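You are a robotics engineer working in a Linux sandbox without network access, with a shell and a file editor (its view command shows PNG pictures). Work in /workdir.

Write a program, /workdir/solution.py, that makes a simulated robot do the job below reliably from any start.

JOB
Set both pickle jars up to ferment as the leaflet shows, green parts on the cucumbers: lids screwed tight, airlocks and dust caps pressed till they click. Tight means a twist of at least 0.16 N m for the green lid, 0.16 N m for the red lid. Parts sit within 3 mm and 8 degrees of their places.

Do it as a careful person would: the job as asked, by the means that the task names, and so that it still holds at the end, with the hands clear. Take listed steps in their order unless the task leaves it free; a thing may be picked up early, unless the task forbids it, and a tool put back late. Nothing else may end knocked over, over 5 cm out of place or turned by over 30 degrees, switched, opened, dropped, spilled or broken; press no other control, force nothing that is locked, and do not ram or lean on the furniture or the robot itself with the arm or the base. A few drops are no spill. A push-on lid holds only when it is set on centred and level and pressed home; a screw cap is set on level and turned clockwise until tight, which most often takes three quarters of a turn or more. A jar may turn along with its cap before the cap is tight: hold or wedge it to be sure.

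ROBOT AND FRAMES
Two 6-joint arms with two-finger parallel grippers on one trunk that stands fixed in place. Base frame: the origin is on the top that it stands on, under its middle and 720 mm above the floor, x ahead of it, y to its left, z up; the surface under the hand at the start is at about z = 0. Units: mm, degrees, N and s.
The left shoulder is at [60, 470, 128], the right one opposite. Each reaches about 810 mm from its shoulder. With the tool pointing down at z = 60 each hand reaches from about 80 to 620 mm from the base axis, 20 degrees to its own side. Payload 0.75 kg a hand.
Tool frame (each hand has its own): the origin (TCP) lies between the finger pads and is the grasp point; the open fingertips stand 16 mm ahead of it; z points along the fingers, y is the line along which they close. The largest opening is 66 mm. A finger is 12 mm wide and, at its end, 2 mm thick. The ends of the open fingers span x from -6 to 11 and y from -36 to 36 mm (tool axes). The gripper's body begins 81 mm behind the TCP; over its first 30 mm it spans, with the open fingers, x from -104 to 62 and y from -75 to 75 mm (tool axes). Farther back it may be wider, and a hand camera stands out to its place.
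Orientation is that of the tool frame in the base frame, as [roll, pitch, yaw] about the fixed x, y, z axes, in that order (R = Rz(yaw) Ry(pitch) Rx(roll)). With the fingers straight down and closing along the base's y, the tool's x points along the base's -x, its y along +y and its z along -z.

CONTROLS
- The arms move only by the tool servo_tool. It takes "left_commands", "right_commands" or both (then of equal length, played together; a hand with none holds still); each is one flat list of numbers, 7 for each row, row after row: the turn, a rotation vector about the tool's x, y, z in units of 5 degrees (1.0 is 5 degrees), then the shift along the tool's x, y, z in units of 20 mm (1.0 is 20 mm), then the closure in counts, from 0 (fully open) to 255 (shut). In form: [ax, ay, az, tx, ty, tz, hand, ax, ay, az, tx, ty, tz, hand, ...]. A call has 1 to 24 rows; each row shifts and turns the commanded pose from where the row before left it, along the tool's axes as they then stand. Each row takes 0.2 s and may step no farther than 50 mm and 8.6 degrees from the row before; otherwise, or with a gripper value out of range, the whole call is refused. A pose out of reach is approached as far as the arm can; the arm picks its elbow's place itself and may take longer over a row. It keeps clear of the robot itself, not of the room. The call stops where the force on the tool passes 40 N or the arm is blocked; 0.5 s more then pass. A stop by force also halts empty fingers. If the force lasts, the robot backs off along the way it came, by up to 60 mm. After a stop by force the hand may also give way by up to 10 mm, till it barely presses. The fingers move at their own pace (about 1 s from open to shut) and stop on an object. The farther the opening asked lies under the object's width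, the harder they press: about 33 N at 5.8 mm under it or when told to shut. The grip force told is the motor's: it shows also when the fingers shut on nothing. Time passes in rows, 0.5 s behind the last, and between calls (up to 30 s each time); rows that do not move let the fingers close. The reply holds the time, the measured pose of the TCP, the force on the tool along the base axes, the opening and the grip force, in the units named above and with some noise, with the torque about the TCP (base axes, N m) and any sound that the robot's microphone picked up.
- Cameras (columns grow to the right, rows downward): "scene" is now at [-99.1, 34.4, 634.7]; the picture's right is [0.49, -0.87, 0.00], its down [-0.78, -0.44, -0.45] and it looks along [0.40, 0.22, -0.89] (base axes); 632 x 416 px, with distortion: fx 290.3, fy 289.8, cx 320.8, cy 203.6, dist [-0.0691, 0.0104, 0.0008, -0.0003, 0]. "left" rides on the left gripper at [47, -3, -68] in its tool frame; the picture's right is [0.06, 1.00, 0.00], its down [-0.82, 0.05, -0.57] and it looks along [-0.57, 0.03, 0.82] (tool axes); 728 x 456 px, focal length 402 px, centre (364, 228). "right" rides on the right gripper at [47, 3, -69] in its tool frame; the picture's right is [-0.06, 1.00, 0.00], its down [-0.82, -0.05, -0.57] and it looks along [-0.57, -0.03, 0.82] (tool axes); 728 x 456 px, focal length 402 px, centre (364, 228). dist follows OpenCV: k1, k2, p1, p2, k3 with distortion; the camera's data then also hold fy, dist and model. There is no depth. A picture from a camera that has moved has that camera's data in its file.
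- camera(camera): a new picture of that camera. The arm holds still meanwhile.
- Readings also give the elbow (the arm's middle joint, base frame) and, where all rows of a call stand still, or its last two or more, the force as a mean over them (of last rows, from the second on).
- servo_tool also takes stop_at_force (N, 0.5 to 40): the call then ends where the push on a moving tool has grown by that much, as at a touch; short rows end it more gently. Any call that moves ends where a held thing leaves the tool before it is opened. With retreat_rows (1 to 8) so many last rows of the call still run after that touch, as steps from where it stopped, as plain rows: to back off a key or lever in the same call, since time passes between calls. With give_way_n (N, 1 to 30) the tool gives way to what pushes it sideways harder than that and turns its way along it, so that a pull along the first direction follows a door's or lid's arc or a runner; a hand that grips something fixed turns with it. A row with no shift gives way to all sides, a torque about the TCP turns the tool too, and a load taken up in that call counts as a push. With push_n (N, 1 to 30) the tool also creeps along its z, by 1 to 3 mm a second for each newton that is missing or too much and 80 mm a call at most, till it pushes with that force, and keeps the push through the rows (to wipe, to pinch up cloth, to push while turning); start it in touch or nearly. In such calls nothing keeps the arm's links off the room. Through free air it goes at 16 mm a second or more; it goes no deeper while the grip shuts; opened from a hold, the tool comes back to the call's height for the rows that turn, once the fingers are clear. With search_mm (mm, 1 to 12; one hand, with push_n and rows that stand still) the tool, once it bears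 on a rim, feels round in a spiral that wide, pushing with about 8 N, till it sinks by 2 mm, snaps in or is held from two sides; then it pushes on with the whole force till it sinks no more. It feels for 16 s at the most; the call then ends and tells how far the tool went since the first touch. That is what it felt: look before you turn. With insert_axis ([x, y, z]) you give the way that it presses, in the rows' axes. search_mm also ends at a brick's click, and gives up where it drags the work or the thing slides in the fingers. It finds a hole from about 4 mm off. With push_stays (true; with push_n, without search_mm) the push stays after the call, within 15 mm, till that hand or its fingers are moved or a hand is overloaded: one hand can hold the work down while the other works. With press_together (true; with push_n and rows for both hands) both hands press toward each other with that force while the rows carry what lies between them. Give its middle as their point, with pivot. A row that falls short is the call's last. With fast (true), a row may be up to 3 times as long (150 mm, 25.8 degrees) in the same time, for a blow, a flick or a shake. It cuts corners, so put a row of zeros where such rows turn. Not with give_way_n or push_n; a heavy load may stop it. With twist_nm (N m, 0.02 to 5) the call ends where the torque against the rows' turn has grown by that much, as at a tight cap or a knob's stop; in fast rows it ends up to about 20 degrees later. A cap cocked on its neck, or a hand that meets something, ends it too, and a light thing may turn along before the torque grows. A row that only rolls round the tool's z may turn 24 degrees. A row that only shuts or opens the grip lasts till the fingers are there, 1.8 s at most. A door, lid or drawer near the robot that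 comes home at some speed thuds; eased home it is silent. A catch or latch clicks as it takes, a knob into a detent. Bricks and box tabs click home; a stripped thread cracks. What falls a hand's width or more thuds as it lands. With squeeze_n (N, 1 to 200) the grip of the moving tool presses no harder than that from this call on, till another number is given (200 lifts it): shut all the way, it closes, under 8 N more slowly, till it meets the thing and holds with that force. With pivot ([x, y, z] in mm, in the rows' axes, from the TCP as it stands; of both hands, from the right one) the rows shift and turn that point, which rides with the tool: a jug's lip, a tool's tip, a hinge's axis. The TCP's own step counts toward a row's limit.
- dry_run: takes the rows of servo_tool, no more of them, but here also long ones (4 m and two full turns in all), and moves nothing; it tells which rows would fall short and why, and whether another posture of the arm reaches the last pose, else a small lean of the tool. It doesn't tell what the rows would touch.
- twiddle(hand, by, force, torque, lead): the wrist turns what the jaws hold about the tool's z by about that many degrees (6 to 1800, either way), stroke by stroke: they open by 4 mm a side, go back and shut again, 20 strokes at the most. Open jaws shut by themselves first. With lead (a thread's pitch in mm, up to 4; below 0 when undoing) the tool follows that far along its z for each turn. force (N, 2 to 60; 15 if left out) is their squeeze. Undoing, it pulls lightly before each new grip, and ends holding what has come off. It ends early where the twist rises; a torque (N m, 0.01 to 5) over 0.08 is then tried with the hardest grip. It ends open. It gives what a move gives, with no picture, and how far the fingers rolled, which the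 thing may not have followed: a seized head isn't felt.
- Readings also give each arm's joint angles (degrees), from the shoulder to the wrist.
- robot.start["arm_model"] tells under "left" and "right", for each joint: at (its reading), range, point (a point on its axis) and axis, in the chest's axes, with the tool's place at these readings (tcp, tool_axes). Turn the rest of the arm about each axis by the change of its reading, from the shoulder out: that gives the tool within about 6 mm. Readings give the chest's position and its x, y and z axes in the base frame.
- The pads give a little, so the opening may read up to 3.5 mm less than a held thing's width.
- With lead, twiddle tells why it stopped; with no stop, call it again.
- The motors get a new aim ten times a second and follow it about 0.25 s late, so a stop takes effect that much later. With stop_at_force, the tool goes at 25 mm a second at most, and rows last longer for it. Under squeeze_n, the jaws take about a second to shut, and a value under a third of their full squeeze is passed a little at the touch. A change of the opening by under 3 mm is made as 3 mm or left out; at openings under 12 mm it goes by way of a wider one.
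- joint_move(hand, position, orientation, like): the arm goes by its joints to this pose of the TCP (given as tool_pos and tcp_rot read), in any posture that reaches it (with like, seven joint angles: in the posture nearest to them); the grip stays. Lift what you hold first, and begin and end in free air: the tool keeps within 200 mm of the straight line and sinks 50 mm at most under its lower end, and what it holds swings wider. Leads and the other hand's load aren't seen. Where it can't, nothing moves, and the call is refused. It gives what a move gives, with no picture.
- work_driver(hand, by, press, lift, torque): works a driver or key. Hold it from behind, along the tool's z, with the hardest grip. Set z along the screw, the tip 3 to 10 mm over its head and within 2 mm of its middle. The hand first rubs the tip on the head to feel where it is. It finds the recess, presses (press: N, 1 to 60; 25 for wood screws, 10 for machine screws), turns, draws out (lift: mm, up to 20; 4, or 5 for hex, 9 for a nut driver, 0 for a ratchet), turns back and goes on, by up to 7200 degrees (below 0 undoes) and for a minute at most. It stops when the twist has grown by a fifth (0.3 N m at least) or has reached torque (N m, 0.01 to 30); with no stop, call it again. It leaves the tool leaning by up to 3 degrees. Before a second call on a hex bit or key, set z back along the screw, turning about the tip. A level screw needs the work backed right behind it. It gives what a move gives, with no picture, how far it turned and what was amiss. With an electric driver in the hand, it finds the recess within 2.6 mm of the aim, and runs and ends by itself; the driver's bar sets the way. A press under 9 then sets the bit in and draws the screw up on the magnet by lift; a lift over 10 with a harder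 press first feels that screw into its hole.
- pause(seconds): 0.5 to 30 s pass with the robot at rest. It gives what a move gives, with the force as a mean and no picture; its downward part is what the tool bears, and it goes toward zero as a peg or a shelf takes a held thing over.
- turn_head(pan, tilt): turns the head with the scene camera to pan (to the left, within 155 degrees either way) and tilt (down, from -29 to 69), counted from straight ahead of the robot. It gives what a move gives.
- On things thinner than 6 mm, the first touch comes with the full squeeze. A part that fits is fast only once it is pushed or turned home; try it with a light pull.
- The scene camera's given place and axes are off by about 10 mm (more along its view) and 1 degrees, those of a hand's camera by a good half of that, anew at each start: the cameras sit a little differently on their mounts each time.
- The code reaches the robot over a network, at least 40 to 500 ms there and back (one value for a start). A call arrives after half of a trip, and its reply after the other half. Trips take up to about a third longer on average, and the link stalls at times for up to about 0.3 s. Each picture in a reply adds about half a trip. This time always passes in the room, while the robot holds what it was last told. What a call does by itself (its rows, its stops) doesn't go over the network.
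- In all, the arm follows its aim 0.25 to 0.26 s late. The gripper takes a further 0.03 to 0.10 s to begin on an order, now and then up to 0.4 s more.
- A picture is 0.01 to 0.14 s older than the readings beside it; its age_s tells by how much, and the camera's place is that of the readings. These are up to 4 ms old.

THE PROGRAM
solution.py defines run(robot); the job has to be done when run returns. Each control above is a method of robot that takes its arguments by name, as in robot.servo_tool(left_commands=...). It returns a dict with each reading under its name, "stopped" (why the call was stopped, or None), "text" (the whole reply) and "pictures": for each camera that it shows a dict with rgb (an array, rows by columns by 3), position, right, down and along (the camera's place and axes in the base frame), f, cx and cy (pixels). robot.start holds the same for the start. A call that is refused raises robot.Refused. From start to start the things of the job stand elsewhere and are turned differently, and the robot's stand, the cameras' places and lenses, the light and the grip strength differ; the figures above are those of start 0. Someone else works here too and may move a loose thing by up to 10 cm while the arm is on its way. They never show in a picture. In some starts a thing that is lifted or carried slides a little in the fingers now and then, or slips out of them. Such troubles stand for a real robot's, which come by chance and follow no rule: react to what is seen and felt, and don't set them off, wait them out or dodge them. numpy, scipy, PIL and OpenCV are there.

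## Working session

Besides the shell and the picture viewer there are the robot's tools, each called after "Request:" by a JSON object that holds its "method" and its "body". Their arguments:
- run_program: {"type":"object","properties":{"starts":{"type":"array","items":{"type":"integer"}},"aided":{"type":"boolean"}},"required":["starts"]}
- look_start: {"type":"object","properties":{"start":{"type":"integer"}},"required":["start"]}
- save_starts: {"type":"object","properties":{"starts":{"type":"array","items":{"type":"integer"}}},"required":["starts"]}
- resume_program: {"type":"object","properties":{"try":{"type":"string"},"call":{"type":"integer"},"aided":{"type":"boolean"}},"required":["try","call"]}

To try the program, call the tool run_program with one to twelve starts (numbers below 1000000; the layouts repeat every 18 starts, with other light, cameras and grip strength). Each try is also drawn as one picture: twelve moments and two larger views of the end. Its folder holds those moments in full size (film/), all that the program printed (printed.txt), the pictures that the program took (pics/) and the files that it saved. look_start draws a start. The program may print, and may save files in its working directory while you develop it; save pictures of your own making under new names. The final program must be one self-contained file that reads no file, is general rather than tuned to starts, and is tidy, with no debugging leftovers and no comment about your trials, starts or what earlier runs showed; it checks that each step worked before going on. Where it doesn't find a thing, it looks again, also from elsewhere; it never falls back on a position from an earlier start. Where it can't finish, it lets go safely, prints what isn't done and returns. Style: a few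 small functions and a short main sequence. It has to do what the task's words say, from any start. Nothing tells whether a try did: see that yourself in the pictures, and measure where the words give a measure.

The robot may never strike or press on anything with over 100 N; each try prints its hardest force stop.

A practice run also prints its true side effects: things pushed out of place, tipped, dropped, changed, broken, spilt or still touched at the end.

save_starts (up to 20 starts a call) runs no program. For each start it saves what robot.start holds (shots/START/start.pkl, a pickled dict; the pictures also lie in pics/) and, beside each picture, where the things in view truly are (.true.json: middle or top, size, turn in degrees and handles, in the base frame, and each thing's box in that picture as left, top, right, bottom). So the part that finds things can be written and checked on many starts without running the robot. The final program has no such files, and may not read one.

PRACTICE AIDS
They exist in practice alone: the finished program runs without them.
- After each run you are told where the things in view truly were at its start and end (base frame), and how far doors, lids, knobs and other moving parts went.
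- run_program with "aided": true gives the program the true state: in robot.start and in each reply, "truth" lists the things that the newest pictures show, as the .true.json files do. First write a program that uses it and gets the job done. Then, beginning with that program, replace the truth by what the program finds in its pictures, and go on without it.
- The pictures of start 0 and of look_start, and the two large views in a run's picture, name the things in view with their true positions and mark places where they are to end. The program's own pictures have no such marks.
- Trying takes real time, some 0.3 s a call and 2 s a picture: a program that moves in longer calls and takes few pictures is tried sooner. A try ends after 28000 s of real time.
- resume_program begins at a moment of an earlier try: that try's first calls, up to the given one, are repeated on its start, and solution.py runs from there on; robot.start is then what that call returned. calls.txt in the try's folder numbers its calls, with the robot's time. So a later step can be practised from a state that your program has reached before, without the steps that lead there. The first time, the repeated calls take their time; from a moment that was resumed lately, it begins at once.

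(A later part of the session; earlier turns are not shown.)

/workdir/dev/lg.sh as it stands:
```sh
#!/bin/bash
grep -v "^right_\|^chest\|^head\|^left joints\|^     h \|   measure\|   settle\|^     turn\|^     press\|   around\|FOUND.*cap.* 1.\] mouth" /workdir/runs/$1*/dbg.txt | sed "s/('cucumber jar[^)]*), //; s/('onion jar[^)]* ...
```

Request:
{"method": "resume_program", "body": {"try": "025_start134", "call": 579, "aided": true}}

```text
start 134: the program crashed; ended at 736 s after 14 calls; force stops 0; side effects: none; picture: runs/030_start134/film.png
truly, at the start (base frame, mm): cucumber jar middle [320.0, 365.0, 65.0], turned -90.0 degrees; pickle weight middle [225.0, 255.0, 24.0], turned -90.0 degrees; airlock float middle [220.0, 503.0, 29.0], turned -90.0 degrees; onion jar middle [320.0, 5.0, 65.0], turned -90.0 degrees; pickle weight middle [225.0, 115.0, 24.0], turned -90.0 degrees; airlock float middle [220.0, -133.0, 29.0], turned -90.0 degrees; green lid middle [226.0, 345.0, 24.0], turned -90.0 degrees; green airlock middle [295.0, 460.0, 51.0], turned -90.0 degrees; green dust cap middle [220.0, 433.0, 18.0], turned -90.0 degrees; red lid middle [226.0, 25.0, 24.0], turned -90.0 degrees; red airlock middle [295.0, -90.0, 51.0], turned -90.0 degrees; red dust cap middle [220.0, -63.0, 18.0], turned -90.0 degrees; teal gym shorts middle [409.0, -324.0, 34.0], its own corners (two of the hem, then the upper outer ends) [[363.0, -314.0, 1.0], [372.0, -443.0, 1.0], [476.0, -442.0, 5.0], [502.0, -294.0, 2.0]], the middle of its top edge [429.0, -400.0, 1.0], 18% lying open; jar stand middle [330.0, 185.0, 27.0], turned -90.0 degrees; pickling leaflet middle [576.0, 518.0, 133.0], turned -92.0 degrees; pickling board middle [300.0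, 185.0, 11.0], turned -90.0 degrees
truly, at the end (base frame, mm): cucumber jar middle [328.0, 241.0, 75.0], turned -93.0 degrees; airlock float middle [258.0, 405.0, 23.0], turned -97.0 degrees; onion jar middle [328.0, 131.0, 75.0], turned -93.0 degrees; airlock float middle [220.0, -133.0, 29.0], turned -90.0 degrees; green lid middle [328.0, 241.0, 126.0], turned 111.0 degrees; green airlock middle [328.0, 241.0, 166.0], turned -131.0 degrees; green dust cap middle [220.0, 433.0, 18.0], turned -90.0 degrees; red lid middle [328.0, 131.0, 126.0], turned 163.0 degrees; red airlock middle [328.0, 131.0, 166.0], turned -81.0 degrees; red dust cap middle [220.0, -63.0, 18.0], turned -90.0 degrees; teal gym shorts middle [409.0, -324.0, 34.0], its own corners (two of the hem, then the upper outer ends) [[363.0, -314.0, 1.0], [372.0, -443.0, 1.0], [476.0, -442.0, 5.0], [502.0, -294.0, 2.0]], the middle of its top edge [429.0, -400.0, 1.0], 18% lying open; jar stand middle [328.0, 186.0, 27.0], turned -90.0 degrees; pickling board middle [300.0, 185.0, 11.0], turned -90.0 degrees; pickling leaflet middle [576.0, 518.0, 133.0], turned -92.0 degrees
Traceback (most recent call last):
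  File "/workdir/dev/exp3.py", line 16, in deep
    drop(b,P['green float'],(300,400,60),-10,42)
    ~~~~^^^^^^^^^^^^^^^^^^^^^^^^^^^^^^^^^^^^^^^^
  File "/workdir/dev/exp3.py", line 10, in drop
    b.go(pointing(at,heading,lean)@frame(-TIP))
    ~~~~^^^^^^^^^^^^^^^^^^^^^^^^^^^^^^^^^^^^^^^
  File "/workdir/dev/core.py", line 820, in go
    self.arm.travel(goal, level, 15 if self.held else 40)
    ~~~~~~~~~~~~~~~^^^^^^^^^^^^^^^^^^^^^^^^^^^^^^^^^^^^^^
  File "/workdir/dev/core.py", line 556, in travel
    self.move(goal, pace)
    ~~~~~~~~~^^^^^^^^^^^^
  File "/workdir/dev/core.py", line 525, in move
    self.send([wanted + self.sag(wanted) + lag], pace, rest)
    ~~~~~~~~~^^^^^^^^^^^^^^^^^^^^^^^^^^^^^^^^^^^^^^^^^^^^^^^
  File "/workdir/dev/core.py", line 512, in send
    raise Failed(reply["stopped"] or "a pose is out of reach")
core.Failed: stopped in row 6 (left hand): the held thing left the tool; the commanded pose is now the measured one
```

```bash
cd /workdir; dev/lg.sh 030
```

```text
PICK green float heading 15.0 tilt 0.0 own 0.0 room 15.0
   AT green float [222.2  504.45  11.57] 1.0
  gripped 20.0 30.6 [-0.3 -0.2 -0.6  0.2  0.3 -0.1]
   in hand [ 1.71 -0.28 35.9 ] [  0.    0.8 -57.3] 20.0
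      STOP stopped in row 6 (left hand): the held thing left the tool; the commanded pose is now the measured one orce: 0.0
stopped in row 6 (left hand): the held thing left the tool; the commanded pose is now the measured one
```

```bash
cd /workdir && ls dev && wc -l dev/core.py && sed -n 1,420p dev/core.py
```

```text
__pycache__
a1.py
a2.py
a3.py
a4.py
a5.py
a6.py
a7.py
build.py
core.py
core_020.py
core_023.py
core_025.py
core_old.py
dbg.py
dbg2.py
det.py
exp.py
exp2.py
exp3.py
lg.sh
lib.py
mont.py
off.py
off2.py
off3.py
summ.py
t1.py
t2.py
t3.py
vis.py
zs.py
1199 dev/core.py
from collections import namedtuple

import cv2
import numpy as np
from numpy.linalg import inv, norm
from scipy.spatial.transform import Rotation

# ---------------------------------------------------------------- geometry (mm, degrees, 4 x 4 poses)

def frame(shift=(0, 0, 0), turn=(0, 0, 0)):
    pose = np.eye(4)
    pose[:3, :3] = cv2.Rodrigues(np.radians(np.array(turn, float)))[0]
    pose[:3, 3] = shift
    return pose


def nudge(x):
    return frame(x[:3], x[3:6])


def wrap(angle, period=360):
    return (angle + period / 2) % period - period / 2


def from_axes(origin, axes):
    return frame(origin, Rotation.from_matrix(np.transpose(axes)).as_rotvec(degrees=True))


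def turn_of(pose):
    return Rotation.from_matrix(pose[:3, :3]).as_rotvec(degrees=True)


def gap(goal, pose):
    """The shift and turn, along the base axes, that lead from pose to goal."""
    return np.r_[goal[:3, 3] - pose[:3, 3], turn_of(goal @ inv(pose))]


def carry(pose, points):
    return np.asarray(points) @ pose[:3, :3].T + pose[:3, 3]


def raised(pose, height):
    return frame((0, 0, height)) @ pose


def tilt_of(pose):
    """Degrees between a pose's z and straight up."""
    return np.degrees(np.arccos(np.clip(pose[2, 2], -1, 1)))


def heading_of(tool):
    return np.degrees(np.arctan2(-tool[0, 1], tool[1, 1]))


def pointing(at, heading, lean=0, roll=0):
    """The tool at a point, fingers down and leaning toward the heading that its camera looks along."""
    return frame(at, (0, 0, heading)) @ frame(turn=(0, 180 - lean, 0)) @ frame(turn=(roll, 0, 0))


# ---------------------------------------------------------------- shapes: an edge is a point, a tangent and a side

NEAR, FAR = 1, -1       # an edge that shows only on the side toward the eye, or away from it

def line(a, b, count):
    along = np.subtract(b, a)
    points = a + np.linspace(0.05, 0.95, count)[:, None] * along
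    return np.c_[points, np.tile(along / norm(along), (count, 1)), np.zeros(count)]


def rim(z, half, corner=None, count=60, side=0, y=0):
    """A level rectangle with round corners; without a corner radius, a circle."""
    half = np.broadcast_to(half, 2)
    corner = half[0] if corner is None else corner
    angle = np.radians(np.arange(0.5, 361))
    outward = np.c_[np.cos(angle), np.sin(angle)]
    path = np.sign(outward) * (half - corner) + corner * outward
    length = np.r_[0, np.cumsum(norm(np.diff(path, axis=0), axis=1))]
    at = (np.arange(count) + 0.5) * length[-1] / count
    x1, y1, x2, y2 = (np.interp(at + ahead, length, path[:, k]) for ahead in (0, 0.01) for k in (0, 1))
    step, flat = np.hypot(x2 - x1, y2 - y1), np.zeros(count)
    return np.c_[x1, y1 + y, flat + z, (x2 - x1) / step, (y2 - y1) / step, flat, flat + side]


BOARD_TOP, BOARD_HALF, STAND_TOP, STAND_HALF, POCKET_Y = 12, (110, 355), 30, (46, 100), 55
TIGHT = 0.16
# The parts in the leaflet's order. Width and height at which the fingertips take one; what it goes onto; the heights on
# that of the rim, of its seat and of its home once screwed or pressed; height and radius of a face that shows its colour.
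Spec = namedtuple("Spec", "width grip base entry seat home face")
PARTS = dict(jar=Spec(58, 69, "stand", 30, 10, 10, (81, 20)),
             weight=Spec(13, 13, "jar", 105.5, 80.5, 80.5, (11, 17)),
             lid=Spec(58, 3.5, "jar", 105.5, 97.5, 92, (17, 26)),
             airlock=Spec(33, 57, "lid", 23, 14.5, 13.5, (70, 3)),
             float=Spec(21, 22, "airlock", 78, 38, 38, (34, 8)),
             cap=Spec(40, 2.5, "airlock", 78, 71, 70, (11.4, 17)))
# Shares of red, green and blue in a face's colour, beyond those in the board's.
SHADES = {"green": (-0.12, 0.13, -0.01), "red": (0.13, -0.1, -0.03), "white": (-0.04, -0.01, 0.05),
          "green jar": (0, 0.07, -0.07), "red jar": (0.04, -0.09, 0.05)}
SEARCH_ORDER = ["jar", "cap", "lid", "weight", "airlock", "float"]
TIP = np.array([2.7, 0, 15.3])      # between the fingertips, in the tool's frame
LOW_PARTS = BOARD_TOP + 35          # the hand keeps above this height, wherever the small parts may be
ARM_FOOT = (80, 190)                # radius and top
LEANS = (0, 10, -10, 17, -17, 25, -25, 33, 42)                  # of the hand against the axis of a part that stands
FALLEN_LEANS = (-45, -52, -60, -75, -90, 52, 60, 75, -130, -135)    # ... and of one that lies or is upside down
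EDGES = dict(
    board=np.r_[rim(0, BOARD_HALF, 0.1, 260)],
    stand=np.r_[rim(STAND_TOP, STAND_HALF, 0.1, 120), rim(0, STAND_HALF, 0.1, 60, NEAR),
                rim(STAND_TOP, 30.45, 0.1, y=POCKET_Y), rim(STAND_TOP, 30.45, 0.1, y=-POCKET_Y)],
    jar=np.r_[rim(105.5, 25.6), rim(105.5, 22.5), rim(80.5, 26.2, 10.4, 80), rim(63.8, 29.2, 13, 80, NEAR),
              rim(49.9, 29.2, 13, 80, NEAR)],
    weight=np.r_[rim(11, 18.5), rim(9.6, 20.05), rim(1, 20, side=NEAR), rim(23, 6.35, count=24)],
    lid=np.r_[rim(17, 29.2, count=90), rim(23.8, 10, count=40, side=FAR), rim(17, 9.9, count=40, side=NEAR),
              rim(0, 29.2, side=NEAR)],
    airlock=np.r_[rim(78, 17.1), rim(78, 14), rim(31.5, 17.15, side=NEAR), rim(27.5, 17.1, side=NEAR)],
    float=np.r_[rim(33.6, 10.9, side=FAR), rim(0.1, 10.9, count=40, side=NEAR)],
    cap=np.r_[rim(11.4, 20.3, count=80), rim(0.3, 20.4, side=NEAR)])
# Cylinders (radius, foot, top): those whose sides show as edges, and those that a part fills.
WALLS = dict(airlock=[(17.05, 32, 78)], float=[(10.9, 1, 33)])
BULK = dict(board=[], stand=[(56, 0, STAND_TOP, y) for y in (-65, 0, 65)], jar=[(35, 0, 89), (25.5, 89, 105.5)],
            weight=[(20, 0, 11), (7, 11, 23)], lid=[(29.3, 0, 17), (10, 17, 23)], float=[(10.9, 0, 34)],
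            airlock=[(4.5, 0, 28), (8.3, 11, 14), (17.1, 28, 78)], cap=[(20.4, 0, 11.4)])
MOUTHS = dict(lid=26.5, airlock=3, float=7.2, cap=17.3)     # radius of the opening in a part's underside
# One finger's outline as the hand camera sees it: tool x, distance from its pad's plane, tool z.
FINGER_EDGES = [((6.2, -0.06, 14.63), (-1.8, -0.12, 14.45), 12), ((-2.63, 0.16, 12), (-19.66, 4.95, -35), 30),
                ((8.35, 2.96, 13), (13.44, 13.74, -12), 30)]
FINGER_SHADOW = [(-23.3, 6, -45), (-1.8, 0, 14.5), (7.9, 0, 14.7), (8, 2.3, 14.7), (16.7, 21, -29), (18, 110, -29),
                 (-23.3, 110, -45)]


def finger_points(points, side, opening):
    return (np.array(points) + (0, opening / 2, 0)) * (1, side, 1)


def finger_edges(opening):
    return np.concatenate([line(*finger_points((a, b), side, opening), count)
                           for a, b, count in FINGER_EDGES for side in (-1, 1)])


def blocked(points, eye, cylinder, margin):
    """Which of the points an upright cylinder at the origin hides from the eye."""
    radius, foot, top, y = (*cylinder, 0)[:4]
    ray, points = eye - points, points - (0, y, 0)
    ends = (np.array([[foot - margin], [top + margin]]) - points[:, 2]) / (ray[:, 2] + 1e-9)
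    first, last = np.maximum(ends.min(0), 0), np.minimum(ends.max(0), 1)
    nearest = np.clip(-(points[:, :2] * ray[:, :2]).sum(1) / ((ray[:, :2] ** 2).sum(1) + 1e-9), first, last)
    return (first < last) & (norm(points[:, :2] + nearest[:, None] * ray[:, :2], axis=1) < radius + margin)


class Thing:
    def __init__(self, kind, colour=""):
        self.kind, self.colour, self.name, self.pose = kind, colour, f"{colour} {kind}".strip(), None

    @property
    def top(self):
        return max((size[2] for size in BULK[self.kind]), default=0)

    @property
    def radius(self):
        return max(size[0] for size in BULK[self.kind])

    @property
    def middle(self):
        return carry(self.pose, (0, 0, self.top / 2))

    def rests(self):
        """Its poses on the ground: standing, upside down and lying."""
        return np.eye(4), frame((0, 0, self.top), (0, 180, 0)), frame((-self.top / 2, 0, self.radius), (0, 90, 0))

    def moved(self, changes, pose):
        """A pose of it after changes about its middle, along the base axes."""
        middle = frame(carry(pose, (0, 0, self.top / 2)))
        return middle @ changes @ inv(middle) @ pose

    def nearby(self, half, step, z=0, turn=0):
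        """Poses on a grid around its own."""
        changes = grid(span(half, step), span(half, step), span(z, 1.5), span(turn, max(turn / 2, 1)))
        return self.moved(np.array([frame(shift, (0, 0, angle)) for *shift, angle in changes]), self.pose)

    def columns(self):
        """Upright cylinders that it stays within: x, y, radius, top."""
        slant = norm(self.pose[:2, 2])
        return [(x, y, radius, z + slant * radius) for radius, foot, top, side in ((*size, 0)[:4] for size in BULK[self.kind])
                for x, y, z in carry(self.pose, [(0, side, foot), (0, side, top)])]

    def edges(self, eye, others=(), pose=None):
        """Its edges that can be seen from the eye, in its own frame."""
        pose = self.pose if pose is None else pose
        own_eye = carry(inv(pose), eye)
        edges, walls = EDGES[self.kind], WALLS.get(self.kind, ())
        solids = BULK[self.kind][1:] if self.kind in ("weight", "lid") else ()
        if own_eye[2] < self.top and self.kind in MOUTHS:
            walls = solids = BULK[self.kind]
            rims = [(0, MOUTHS[self.kind])] + [(z, radius) for radius, *ends in solids for z in ends]
            edges = np.concatenate([rim(z, radius, count=int(2.5 * radius)) for z, radius in rims])
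        facing = np.cross(own_eye - edges[:, :3], edges[:, 3:6])[:, 2]
        edges = edges[(edges[:, 6] == 0) | (edges[:, 6] * (facing - 0.05 * abs(own_eye[2])) > 0)]
        for radius, foot, top in walls:
            for side in (-1, 1) if norm(own_eye[:2]) > 1.3 * radius else ():
                angle = np.arctan2(own_eye[1], own_eye[0]) + side * np.arccos(radius / norm(own_eye[:2]))
                x, y = radius * np.cos(angle), radius * np.sin(angle)
                edges = np.r_[edges, line((x, y, foot), (x, y, top), int(min(16, (top - foot) / 2)))]
        for cylinder in solids:
            edges = edges[~blocked(edges[:, :3], own_eye, cylinder, -0.4)]
        for other in others:
            for cylinder in BULK[other.kind] if other not in (self, None) else ():
                points = carry(inv(other.pose) @ pose, edges[:, :3])
                edges = edges[~blocked(points, carry(inv(other.pose), eye), cylinder, 1)]
        return edges


# ---------------------------------------------------------------- pictures

class Picture:
    def __init__(self, data):
        self.rgb = data["rgb"]
        self.image = cv2.GaussianBlur(self.rgb.astype(np.float32), (0, 0), 0.8)
        self.pose = from_axes(data["position"], [data["right"], data["down"], data["along"]])
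        self.focal = np.array([data["f"], data.get("fy", data["f"])])
        self.centre = np.array([data["cx"], data["cy"]]) - 0.5
        self.radial = data.get("dist", (0, 0))[:2]
        self.free = np.zeros(self.rgb.shape[:2], np.uint8)
        self.free[2:-2, 2:-2] = 1

    def pixels(self, points):
        """Where points, given in the camera's frame, show."""
        flat = np.clip(points[..., :2] / np.maximum(points[..., 2:], 1), -1.8, 1.8)
        square = (flat ** 2).sum(-1, keepdims=True)
        return self.centre + self.focal * flat * (1 + square * (self.radial[0] + square * self.radial[1]))

    def sample(self, image, pixels):
        maps = pixels.astype(np.float32).reshape(len(pixels), -1, 2)
        values = cv2.remap(image, maps, None, cv2.INTER_LINEAR)
        return values.reshape(pixels.shape[:-1] + image.shape[2:])

    def mask_fingers(self, mount, opening):
        for side in (-1, 1):
            points = carry(inv(mount), finger_points(FINGER_SHADOW, side, opening))
            corners = (self.centre + self.focal * points[:, :2] / points[:, 2:]).astype(np.int32)
            cv2.fillPoly(self.free, [corners], 0)
            cv2.polylines(self.free, [corners], True, 0, 9)

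    def project(self, edges, view):
        """Pixels and picture normals of edges; view is their frame in the camera's."""
        at = self.pixels(carry(view, edges[:, :3]))
        along = self.pixels(carry(view, edges[:, :3] + 0.1 * edges[:, 3:6])) - at
        return at, along[:, ::-1] * (1, -1) / (norm(along, axis=1, keepdims=True) + 1e-9)

    def snap(self, edges, view, reach):
        """The picture's edges within reach (pixels) of these: their pixels, normals and weights."""
        at, normal = self.project(edges, view)
        steps = np.arange(-reach - 1, reach + 1.1, 0.5)
        spots = at[:, None] + steps[:, None] * normal[:, None]
        along = 1.5 * normal[:, None, ::-1] * (1, -1)
        colour = sum(self.sample(self.image, spots + k * along) for k in (-1, 0, 1)) / 3
        slope = norm(colour[:, 2:] - colour[:, :-2], axis=2)
        before, here, after, steps = slope[:, :-2], slope[:, 1:-1], slope[:, 2:], steps[2:-2]
        merit = ((here > before) & (here >= after)) * np.minimum(here, 25) * np.exp(-1.4 * (steps / reach) ** 2)
        merit *= self.sample(self.free, spots[:, 2:-2])
        best = np.arange(len(at)), merit.argmax(1)
        shift = steps[best[1]] + 0.25 * (before - after)[best] / np.minimum((before - 2 * here + after)[best], -1e-6)
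        weight = np.clip((here[best] - 2.5) / 7, 0, 1) * (merit[best] > 0) * self.sample(self.free, at)
        return at + shift[:, None] * normal, normal, weight

    def support(self, edges, views, slack):
        """For each view, how well the picture shows an edge within slack (pixels) of each of these, 0 to 1."""
        smooth = cv2.GaussianBlur(self.image, (0, 0), 0.5 * slack)
        points = np.einsum("vij,nj->vni", views[:, :3], np.c_[edges[:, :3], np.ones(len(edges))])
        at = self.pixels(points)
        along = self.pixels(points + 0.1 * np.einsum("vij,nj->vni", views[:, :3, :3], edges[:, 3:6])) - at
        along *= slack / (norm(along, axis=2, keepdims=True) + 1e-9)
        across, along = (norm(self.sample(smooth, at + d) - self.sample(smooth, at - d), axis=2)
                         for d in (along[..., ::-1] * (1, -1), along))
        free = self.sample(cv2.erode(self.free, np.ones((2 * int(slack) + 3,) * 2)), at)
        return np.maximum(across - along, 0) / (across + 15) * free


def fit(sights, views_of, spread, reaches=(6, 4, 3, 2, 2), start=0):
    """Finds the numbers x, zero but for their spread, at which views_of(x) lays the edges of each
    (picture, edges) sight on the picture's own. Gives them and, for each sight, the share of edges that match."""
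    spread = np.array(spread, float)
    x = np.zeros(len(spread)) + start
    used = [k for k, (_, edges) in enumerate(sights) if len(edges)]

    def misses(numbers):
        views = views_of(numbers)
        return np.concatenate([((sights[k][0].pixels(carry(views[k], sights[k][1][:, :3])) - at) * normal).sum(1)
                               for k, (at, normal, _) in zip(used, snaps)])

    for reach in reaches if used else ():
        views = views_of(x)
        snaps = [sights[k][0].snap(sights[k][1], views[k], reach) for k in used]
        miss, step = misses(x), np.zeros(len(x))
        slopes = np.stack([(misses(x + 1e-3 * unit) - miss) / 1e-3 for unit in np.eye(len(x))], 1)
        for _ in range(5):
            weight = np.concatenate([snap[2] for snap in snaps]) / (1 + (4 * (miss + slopes @ step) / reach) ** 2) ** 2
            step = -np.linalg.solve(slopes.T @ (slopes * weight[:, None]) + np.diag(spread ** -2),
                                    slopes.T @ (weight * miss) + x / spread ** 2)
        x = x + step
    return x, [matched(picture, edges, view) for (picture, edges), view in zip(sights, views_of(x))]


def matched(picture, edges, view):
    if not len(edges):
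        return 0
    at = picture.project(edges, view)[0]
    found, _, weight = picture.snap(edges, view, 2)
    return ((weight > 0.05) & (norm(found - at, axis=1) < 1)).sum() / max(picture.sample(picture.free, at).sum(), 25)


def mouth_shows(part, pictures):
    """How well the opening in a part's underside shows in the pictures that face it, -0.5 to 0.5; 0 if none does."""
    views = [(picture, inv(picture.pose) @ part.pose) for picture in pictures]
    shares = [matched(picture, rim(0, MOUTHS[part.kind]), view) for picture, view in views
              if view[:3, 2] @ view[:3, 3] > 0.25 * norm(view[:3, 3]) and part.kind in MOUTHS]
    return max(shares, default=0.5) - 0.5


def grid(*axes):
    return np.stack(np.meshgrid(*axes, indexing="ij"), -1).reshape(-1, len(axes))


def span(half, step):
    return np.arange(-half, half + step / 2, step)


class Plan:
    """Pictures laid flat on level planes above a grid of places, to search all of these at once."""

    def __init__(self, pictures, places):
        self.pictures, self.places, self.layers = pictures, places, {}
        self.step = norm(places[1, 0, :2] - places[0, 0, :2])

    def layer(self, z):
        """At this height over each place: how the edges run (two numbers), and the shares of red, green and blue."""
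        if z not in self.layers:
            total = 0
            for picture in self.pictures:
                points = carry(inv(picture.pose), self.places + (0, 0, z))
                pixels = picture.pixels(points)
                blur = 0.4 * self.step * picture.focal[0] / np.median(norm(points, axis=2))
                colour = picture.sample(cv2.GaussianBlur(picture.image, (0, 0), blur), pixels)
                free = cv2.erode(picture.sample(picture.free, pixels), np.ones((3, 3)))
                dx, dy = np.gradient(colour, axis=(0, 1))
                power = (dx * dx + dy * dy).sum(2) + 25
                total = total + free[..., None] * np.dstack([
                    (dy * dy - dx * dx).sum(2) / power, -2 * (dx * dy).sum(2) / power,
                    (colour + 5) / (colour + 5).sum(2, keepdims=True), np.ones_like(power)])
            self.layers[z] = (total[..., :5] / (total[..., 5:] + [0.5, 0.5, 1e-6, 1e-6, 1e-6])).astype(np.float32)
        return self.layers[z]

    def outline(self, edges, pose):
        """For each place, how well the pictures show these edges of a thing that has this pose there."""
        points, tangents = carry(pose, edges[:, :3]), edges[:, 3:6] @ pose[:2, :3].T
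        cells, levels = np.round(points[:, :2] / self.step).astype(int), 2 * np.round(points[:, 2] / 2)
        half, waves, score = abs(cells).max(0), (tangents @ (1, 1j)) ** 2 / (tangents ** 2).sum(), 0
        for z in set(levels):
            for k, wave in enumerate((waves.real, waves.imag)):
                kernel = np.zeros(2 * half + 1, np.float32)
                np.add.at(kernel, tuple((cells + half).T), wave * (levels == z))
                score = score + cv2.filter2D(self.layer(z)[..., k], -1, kernel, borderType=cv2.BORDER_CONSTANT)
        return score

    def best(self, thing, turns, weight=1, rest=np.eye(4)):
        """The likeliest pose of a thing that rests like this, and its score."""
        edges = thing.edges((0, 0, 2000), pose=rest)
        scores = np.array([self.outline(edges, frame(turn=(0, 0, turn)) @ rest) * weight for turn in turns])
        k, i, j = np.unravel_index(scores.argmax(), scores.shape)
        return frame(self.places[i, j], (0, 0, turns[k])) @ rest, scores.max()

    def likeness(self, z, radius, ground, shade):
        """For each place, how well a disc at this height differs from the ground's colour by the shade, 0 to 1."""
        size = 2 * int(radius / self.step) + 1
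        disc = cv2.getStructuringElement(cv2.MORPH_ELLIPSE, (size, size))
        shares = cv2.filter2D(self.layer(z)[..., 2:], -1, disc / disc.sum())
        seen = shares / (shares.sum(2, keepdims=True) + 1e-6) - ground
        return np.maximum(2 * seen @ shade / ((seen ** 2).sum(2) + norm(shade) ** 2), 0)


def patch(centre, half, step):
    x, y = span(half[0], step), span(half[1], step)
    return (centre + grid(x, y, [0])).reshape(len(x), len(y), 3)


# ---------------------------------------------------------------- the arm

class Failed(Exception):
    """A step that did not work."""


class Arm:
    """The left arm. Poses are true ones: the readings, corrected by what its camera has found out."""
    JOINTS = [0, 1, 3, 4, 5, 6]
    STIFFNESS = np.array([6, 6, 4.5, 2.2, 2.2, 1])              # N m for a degree of lag
    FRICTION = np.array([0.17, 0.45, 0.42, 0.18, 0.2, 0.25])    # degrees of lag at which a joint slips
    REACH = 596                                                 # from the shoulder to the wrist

    def __init__(self, robot):
        self.robot = robot
        model, chest = robot.start["arm_model"]["left"], np.array(robot.start["chest position"])
        self.home, self.limits, points, axes = (np.array(model[key])[self.JOINTS] for key in ("at", "range", "point", "axis"))
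        self.limits[4, 0] = 15                                  # keeps the wrist bent, and always the same way
        self.points, self.axes = points + chest, axes / norm(axes, axis=1, keepdims=True)
        self.home_tool = from_axes(model["tcp"] + chest, model["tool_axes"])
        self.shoulder, self.wrist = self.points[1], carry(inv(self.home_tool), self.points[4])
        self.offsets, self.closure, self.sounds = np.zeros(6), 0, ""
        self.read(robot.start)
        self.mount = self.read_mount = inv(self.chain(self.angles)[0]) @ Picture(robot.start["pictures"]["left"]).pose
        self.anchor()

    def chain(self, angles):
        """The tool's pose at these joint angles, and its change for a degree of each."""
        pose, points, axes = np.eye(4), [], []
        for point, axis, angle in zip(self.points, self.axes, angles - self.home):
            points.append(carry(pose, point))
            axes.append(pose[:3, :3] @ axis)
            pose = pose @ frame(point, axis * angle) @ frame(-point)
        pose = pose @ self.home_tool
        return pose, np.c_[np.radians(np.cross(axes, pose[:3, 3] - points)), axes].T

    def solve(self, pose, angles):
        """Joint angles near the given ones that bring the tool to the pose."""
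```

```bash
cd /workdir && cat dev/exp3.py dev/exp2.py dev/build.py dev/lg.sh dev/summ.py
```

```text
import pickle, dbg2, core, time
from core import *
from exp2 import load
def drop(b,part,at,heading,lean,pick_lean=0):
    """test only: takes a part and lets it fall from a tilted hand"""
    arm=b.arm; old=part.pose
    L=core.LEANS
    if pick_lean: core.LEANS=(pick_lean,)
    pick(b,part,0); core.LEANS=L
    b.go(pointing(at,heading,lean)@frame(-TIP))
    arm.grip(66); b.held=None; part.pose=old
    arm.move(raised(arm.pose,80)); log('DROPPED',part.name); scene(b)
def deep(robot):
    b,P=load(robot,'025_start134/state_green_float.pkl'); arm=b.arm; arm.limits[4,0]=15
    b.wood=None
    drop(b,P['green float'],(300,400,60),-10,42)
    save(b,'green float'); print(fit_part(b,P['green float']))
    drop(b,P['red float'],(280,0,70),-40,42)
    save(b,'red float'); print(fit_part(b,P['red float']))
import pickle, dbg2
from core import *
def load(robot, path):
    b=pickle.load(open('/workdir/runs/'+path,'rb')); b.robot=b.arm.robot=robot; b.arm.reply=robot.start
    return b,{p.name:p for p in b.parts}
def hook(arm, goal, tip, depth, tilt=10):
    for back, height, t in ((2, 5.5, 1), (2, 3, 1), (2, 0.5, 1), (0.5, -1, 1), (-1, -2, 0.8), (-1, -3, 0.4), (0, -4, 0)):
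        pose=raised(goal, depth + height) @ frame(tip) @ frame((back,0,0), (0, -tilt*t, 0)) @ frame(-tip)
        if height>5: arm.settle(pose,0.8,tip)
        else: arm.move(pose, 4, rest=2)
        log("     k", height, gap(arm.pose @ frame(tip), goal @ frame(tip))[:3].round(1), arm.push, arm.reply['left_ft_force'][:2])
def capexp(robot):
    b,P=load(robot,'020_start1/state_green_cap.pkl'); arm=b.arm
    part=P['green cap']; spec=PARTS['cap']; base=base_of(b,part)
    hover(b, place_of(b, part, spec.entry), 55); b.see(base,1.5)
    pick(b,part,0)
    seat, depth = place_of(b, part, spec.seat), spec.entry - spec.seat
    tool=pointing((0,0,0),arm.bearing(seat[:3,3])); seat=frame(seat[:3,3],(0,0,turn_of(tool@b.in_hand)[2]))
    b.go(raised(seat @ inv(b.in_hand), depth + 16))
    save(b,'hover')
    for dx,dy in [(0,0),(1.2,0),(-1.2,0),(0,1.2),(0,-1.2),(1.2,1.2),(-1.2,-1.2),(-1.2,1.2),(1.2,-1.2),(0,2.2),(0,0)]:
        pic=b.see_held(); tip=b.in_hand[:3,3]
        old=base.pose; b.measure(base,[pic],shifts(2,0.5),(2,2,0.01,0.01,0.01,0.01)); new=base.pose; base.pose=old
        goal=frame(gap(new,old)[:3])@seat@inv(b.in_hand)@frame((dx,dy,0))
        log('TRIAL',dx,dy)
        hook(arm,goal,tip,depth)
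        met=lower(arm,goal,tip,depth-4,-7)
        log('RESULT',dx,dy,met)
        arm.move(raised(goal, depth + 14), 4)
def capexp2(robot):
    b,P=load(robot,'020_start1/state_green_cap.pkl'); arm=b.arm
    part=P['green cap']; spec=PARTS['cap']; base=base_of(b,part)
    hover(b, place_of(b, part, spec.entry), 55); b.see(base,1.5)
    pick(b,part,0)
    seat, depth = place_of(b, part, spec.seat), spec.entry - spec.seat
    tool=pointing((0,0,0),arm.bearing(seat[:3,3])); seat=frame(seat[:3,3],(0,0,turn_of(tool@b.in_hand)[2]))
    b.go(raised(seat @ inv(b.in_hand), depth + 16))
    for tilt in (7,0,10):
      for dx,dy in [(0,0),(0.8,0),(1.6,0),(0.8,1),(0.8,-1),(0,1),(0,-1),(-0.8,0)] if tilt else [(0,0)]*4:
        pic=b.see_held(); tip=b.in_hand[:3,3]
        old=base.pose; b.measure(base,[pic],shifts(3,0.5),(2,2,0.01,0.01,0.01,0.01)); new=base.pose; base.pose=old
        level=frame(gap(new,old)[:3])@seat@inv(b.in_hand)
        goal=level@frame(tip)@frame((dx,dy,0),(0,-tilt,0))@frame(-tip)
        log('TRIAL',tilt,dx,dy)
        arm.settle(raised(goal,depth+7),0.6,tip)
        met=lower(arm,goal,tip,depth+7,-7)
        log('RESULT',tilt,dx,dy,round(met,1),'at',(inv(level@frame(tip))@arm.pose@frame(tip))[:2,3].round(1))
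        arm.move(raised(level, depth + 14), 4)
"""build.py debug|final : writes /workdir/solution.py"""
import sys,re
src=open('/workdir/dev/core.py').read()
if sys.argv[1]=='final':
    src=''.join(l for l in src.splitlines(True) if not l.rstrip().endswith('# DEBUG')).rstrip()+'\n'
    src=re.sub(r'\n{4,}','\n\n\n',src)
else:
    src="import sys; sys.path.insert(0,'/workdir/dev')\nimport dbg2\nfrom core import *\n"
open('/workdir/solution.py','w').write(src)
#!/bin/bash
grep -v "^right_\|^chest\|^head\|^left joints\|^     h \|   measure\|   settle\|^     turn\|^     press\|   around\|FOUND.*cap.* 1.\] mouth" /workdir/runs/$1*/dbg.txt | sed "s/('cucumber jar[^)]*), //; s/('onion jar[^)]*), //; s/('jar stand[^)]*)//; s/('pickling[^)]*)//g; s/np.float64//g" | cut -c1-${2:-260}
"""summ.py NNN: per start - time, mishaps, hops, twists, slides"""
import sys,glob,re,numpy as np
for d in sorted(glob.glob(f'/workdir/runs/{sys.argv[1]}_*')):
    L=open(d+'/dbg.txt').read().split('=== STEP ')[1:]; out=[]
    for blk in L:
        name=''.join(w[:1 if i==0 else 3] for i,w in enumerate(blk.split()[:2])); notes=[]
        h=blk.count('   HOP'); 
        if h: notes.append(f'{h}hop')
        tw=[float(m) for m in re.findall(r'^     turn \S+ (\S+) ',blk,re.M)]
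        if tw: notes.append(f'tw{max(tw):.2f}')
        ih=[np.array((a+' '+b).split(),float) for a,b in re.findall(r'in hand \[(.*?)\] \[(.*?)\]',blk)]
        for a,b in zip(ih,ih[1:]):
            if abs(a-b)[[0,2,3]].max()>2: notes.append('slide(%.0f,%.0f,%.0f°)'%tuple((b-a)[[0,2,3]]))
        m=re.findall(r'SEAT \w+ float \[(.*?)\]',blk)
        if m: notes.append('off%.1f'%np.hypot(*np.array(m[0].split(),float)[:2]))
        notes+=['MIS:'+x[:46] for x in re.findall(r'MISHAP \w+ \w+ \d (?:the \w+ \w+ )?(.*)',blk)]
        if notes: out.append(name+' '+','.join(notes))
    print(d.split('start')[-1],' | '.join(out))
```

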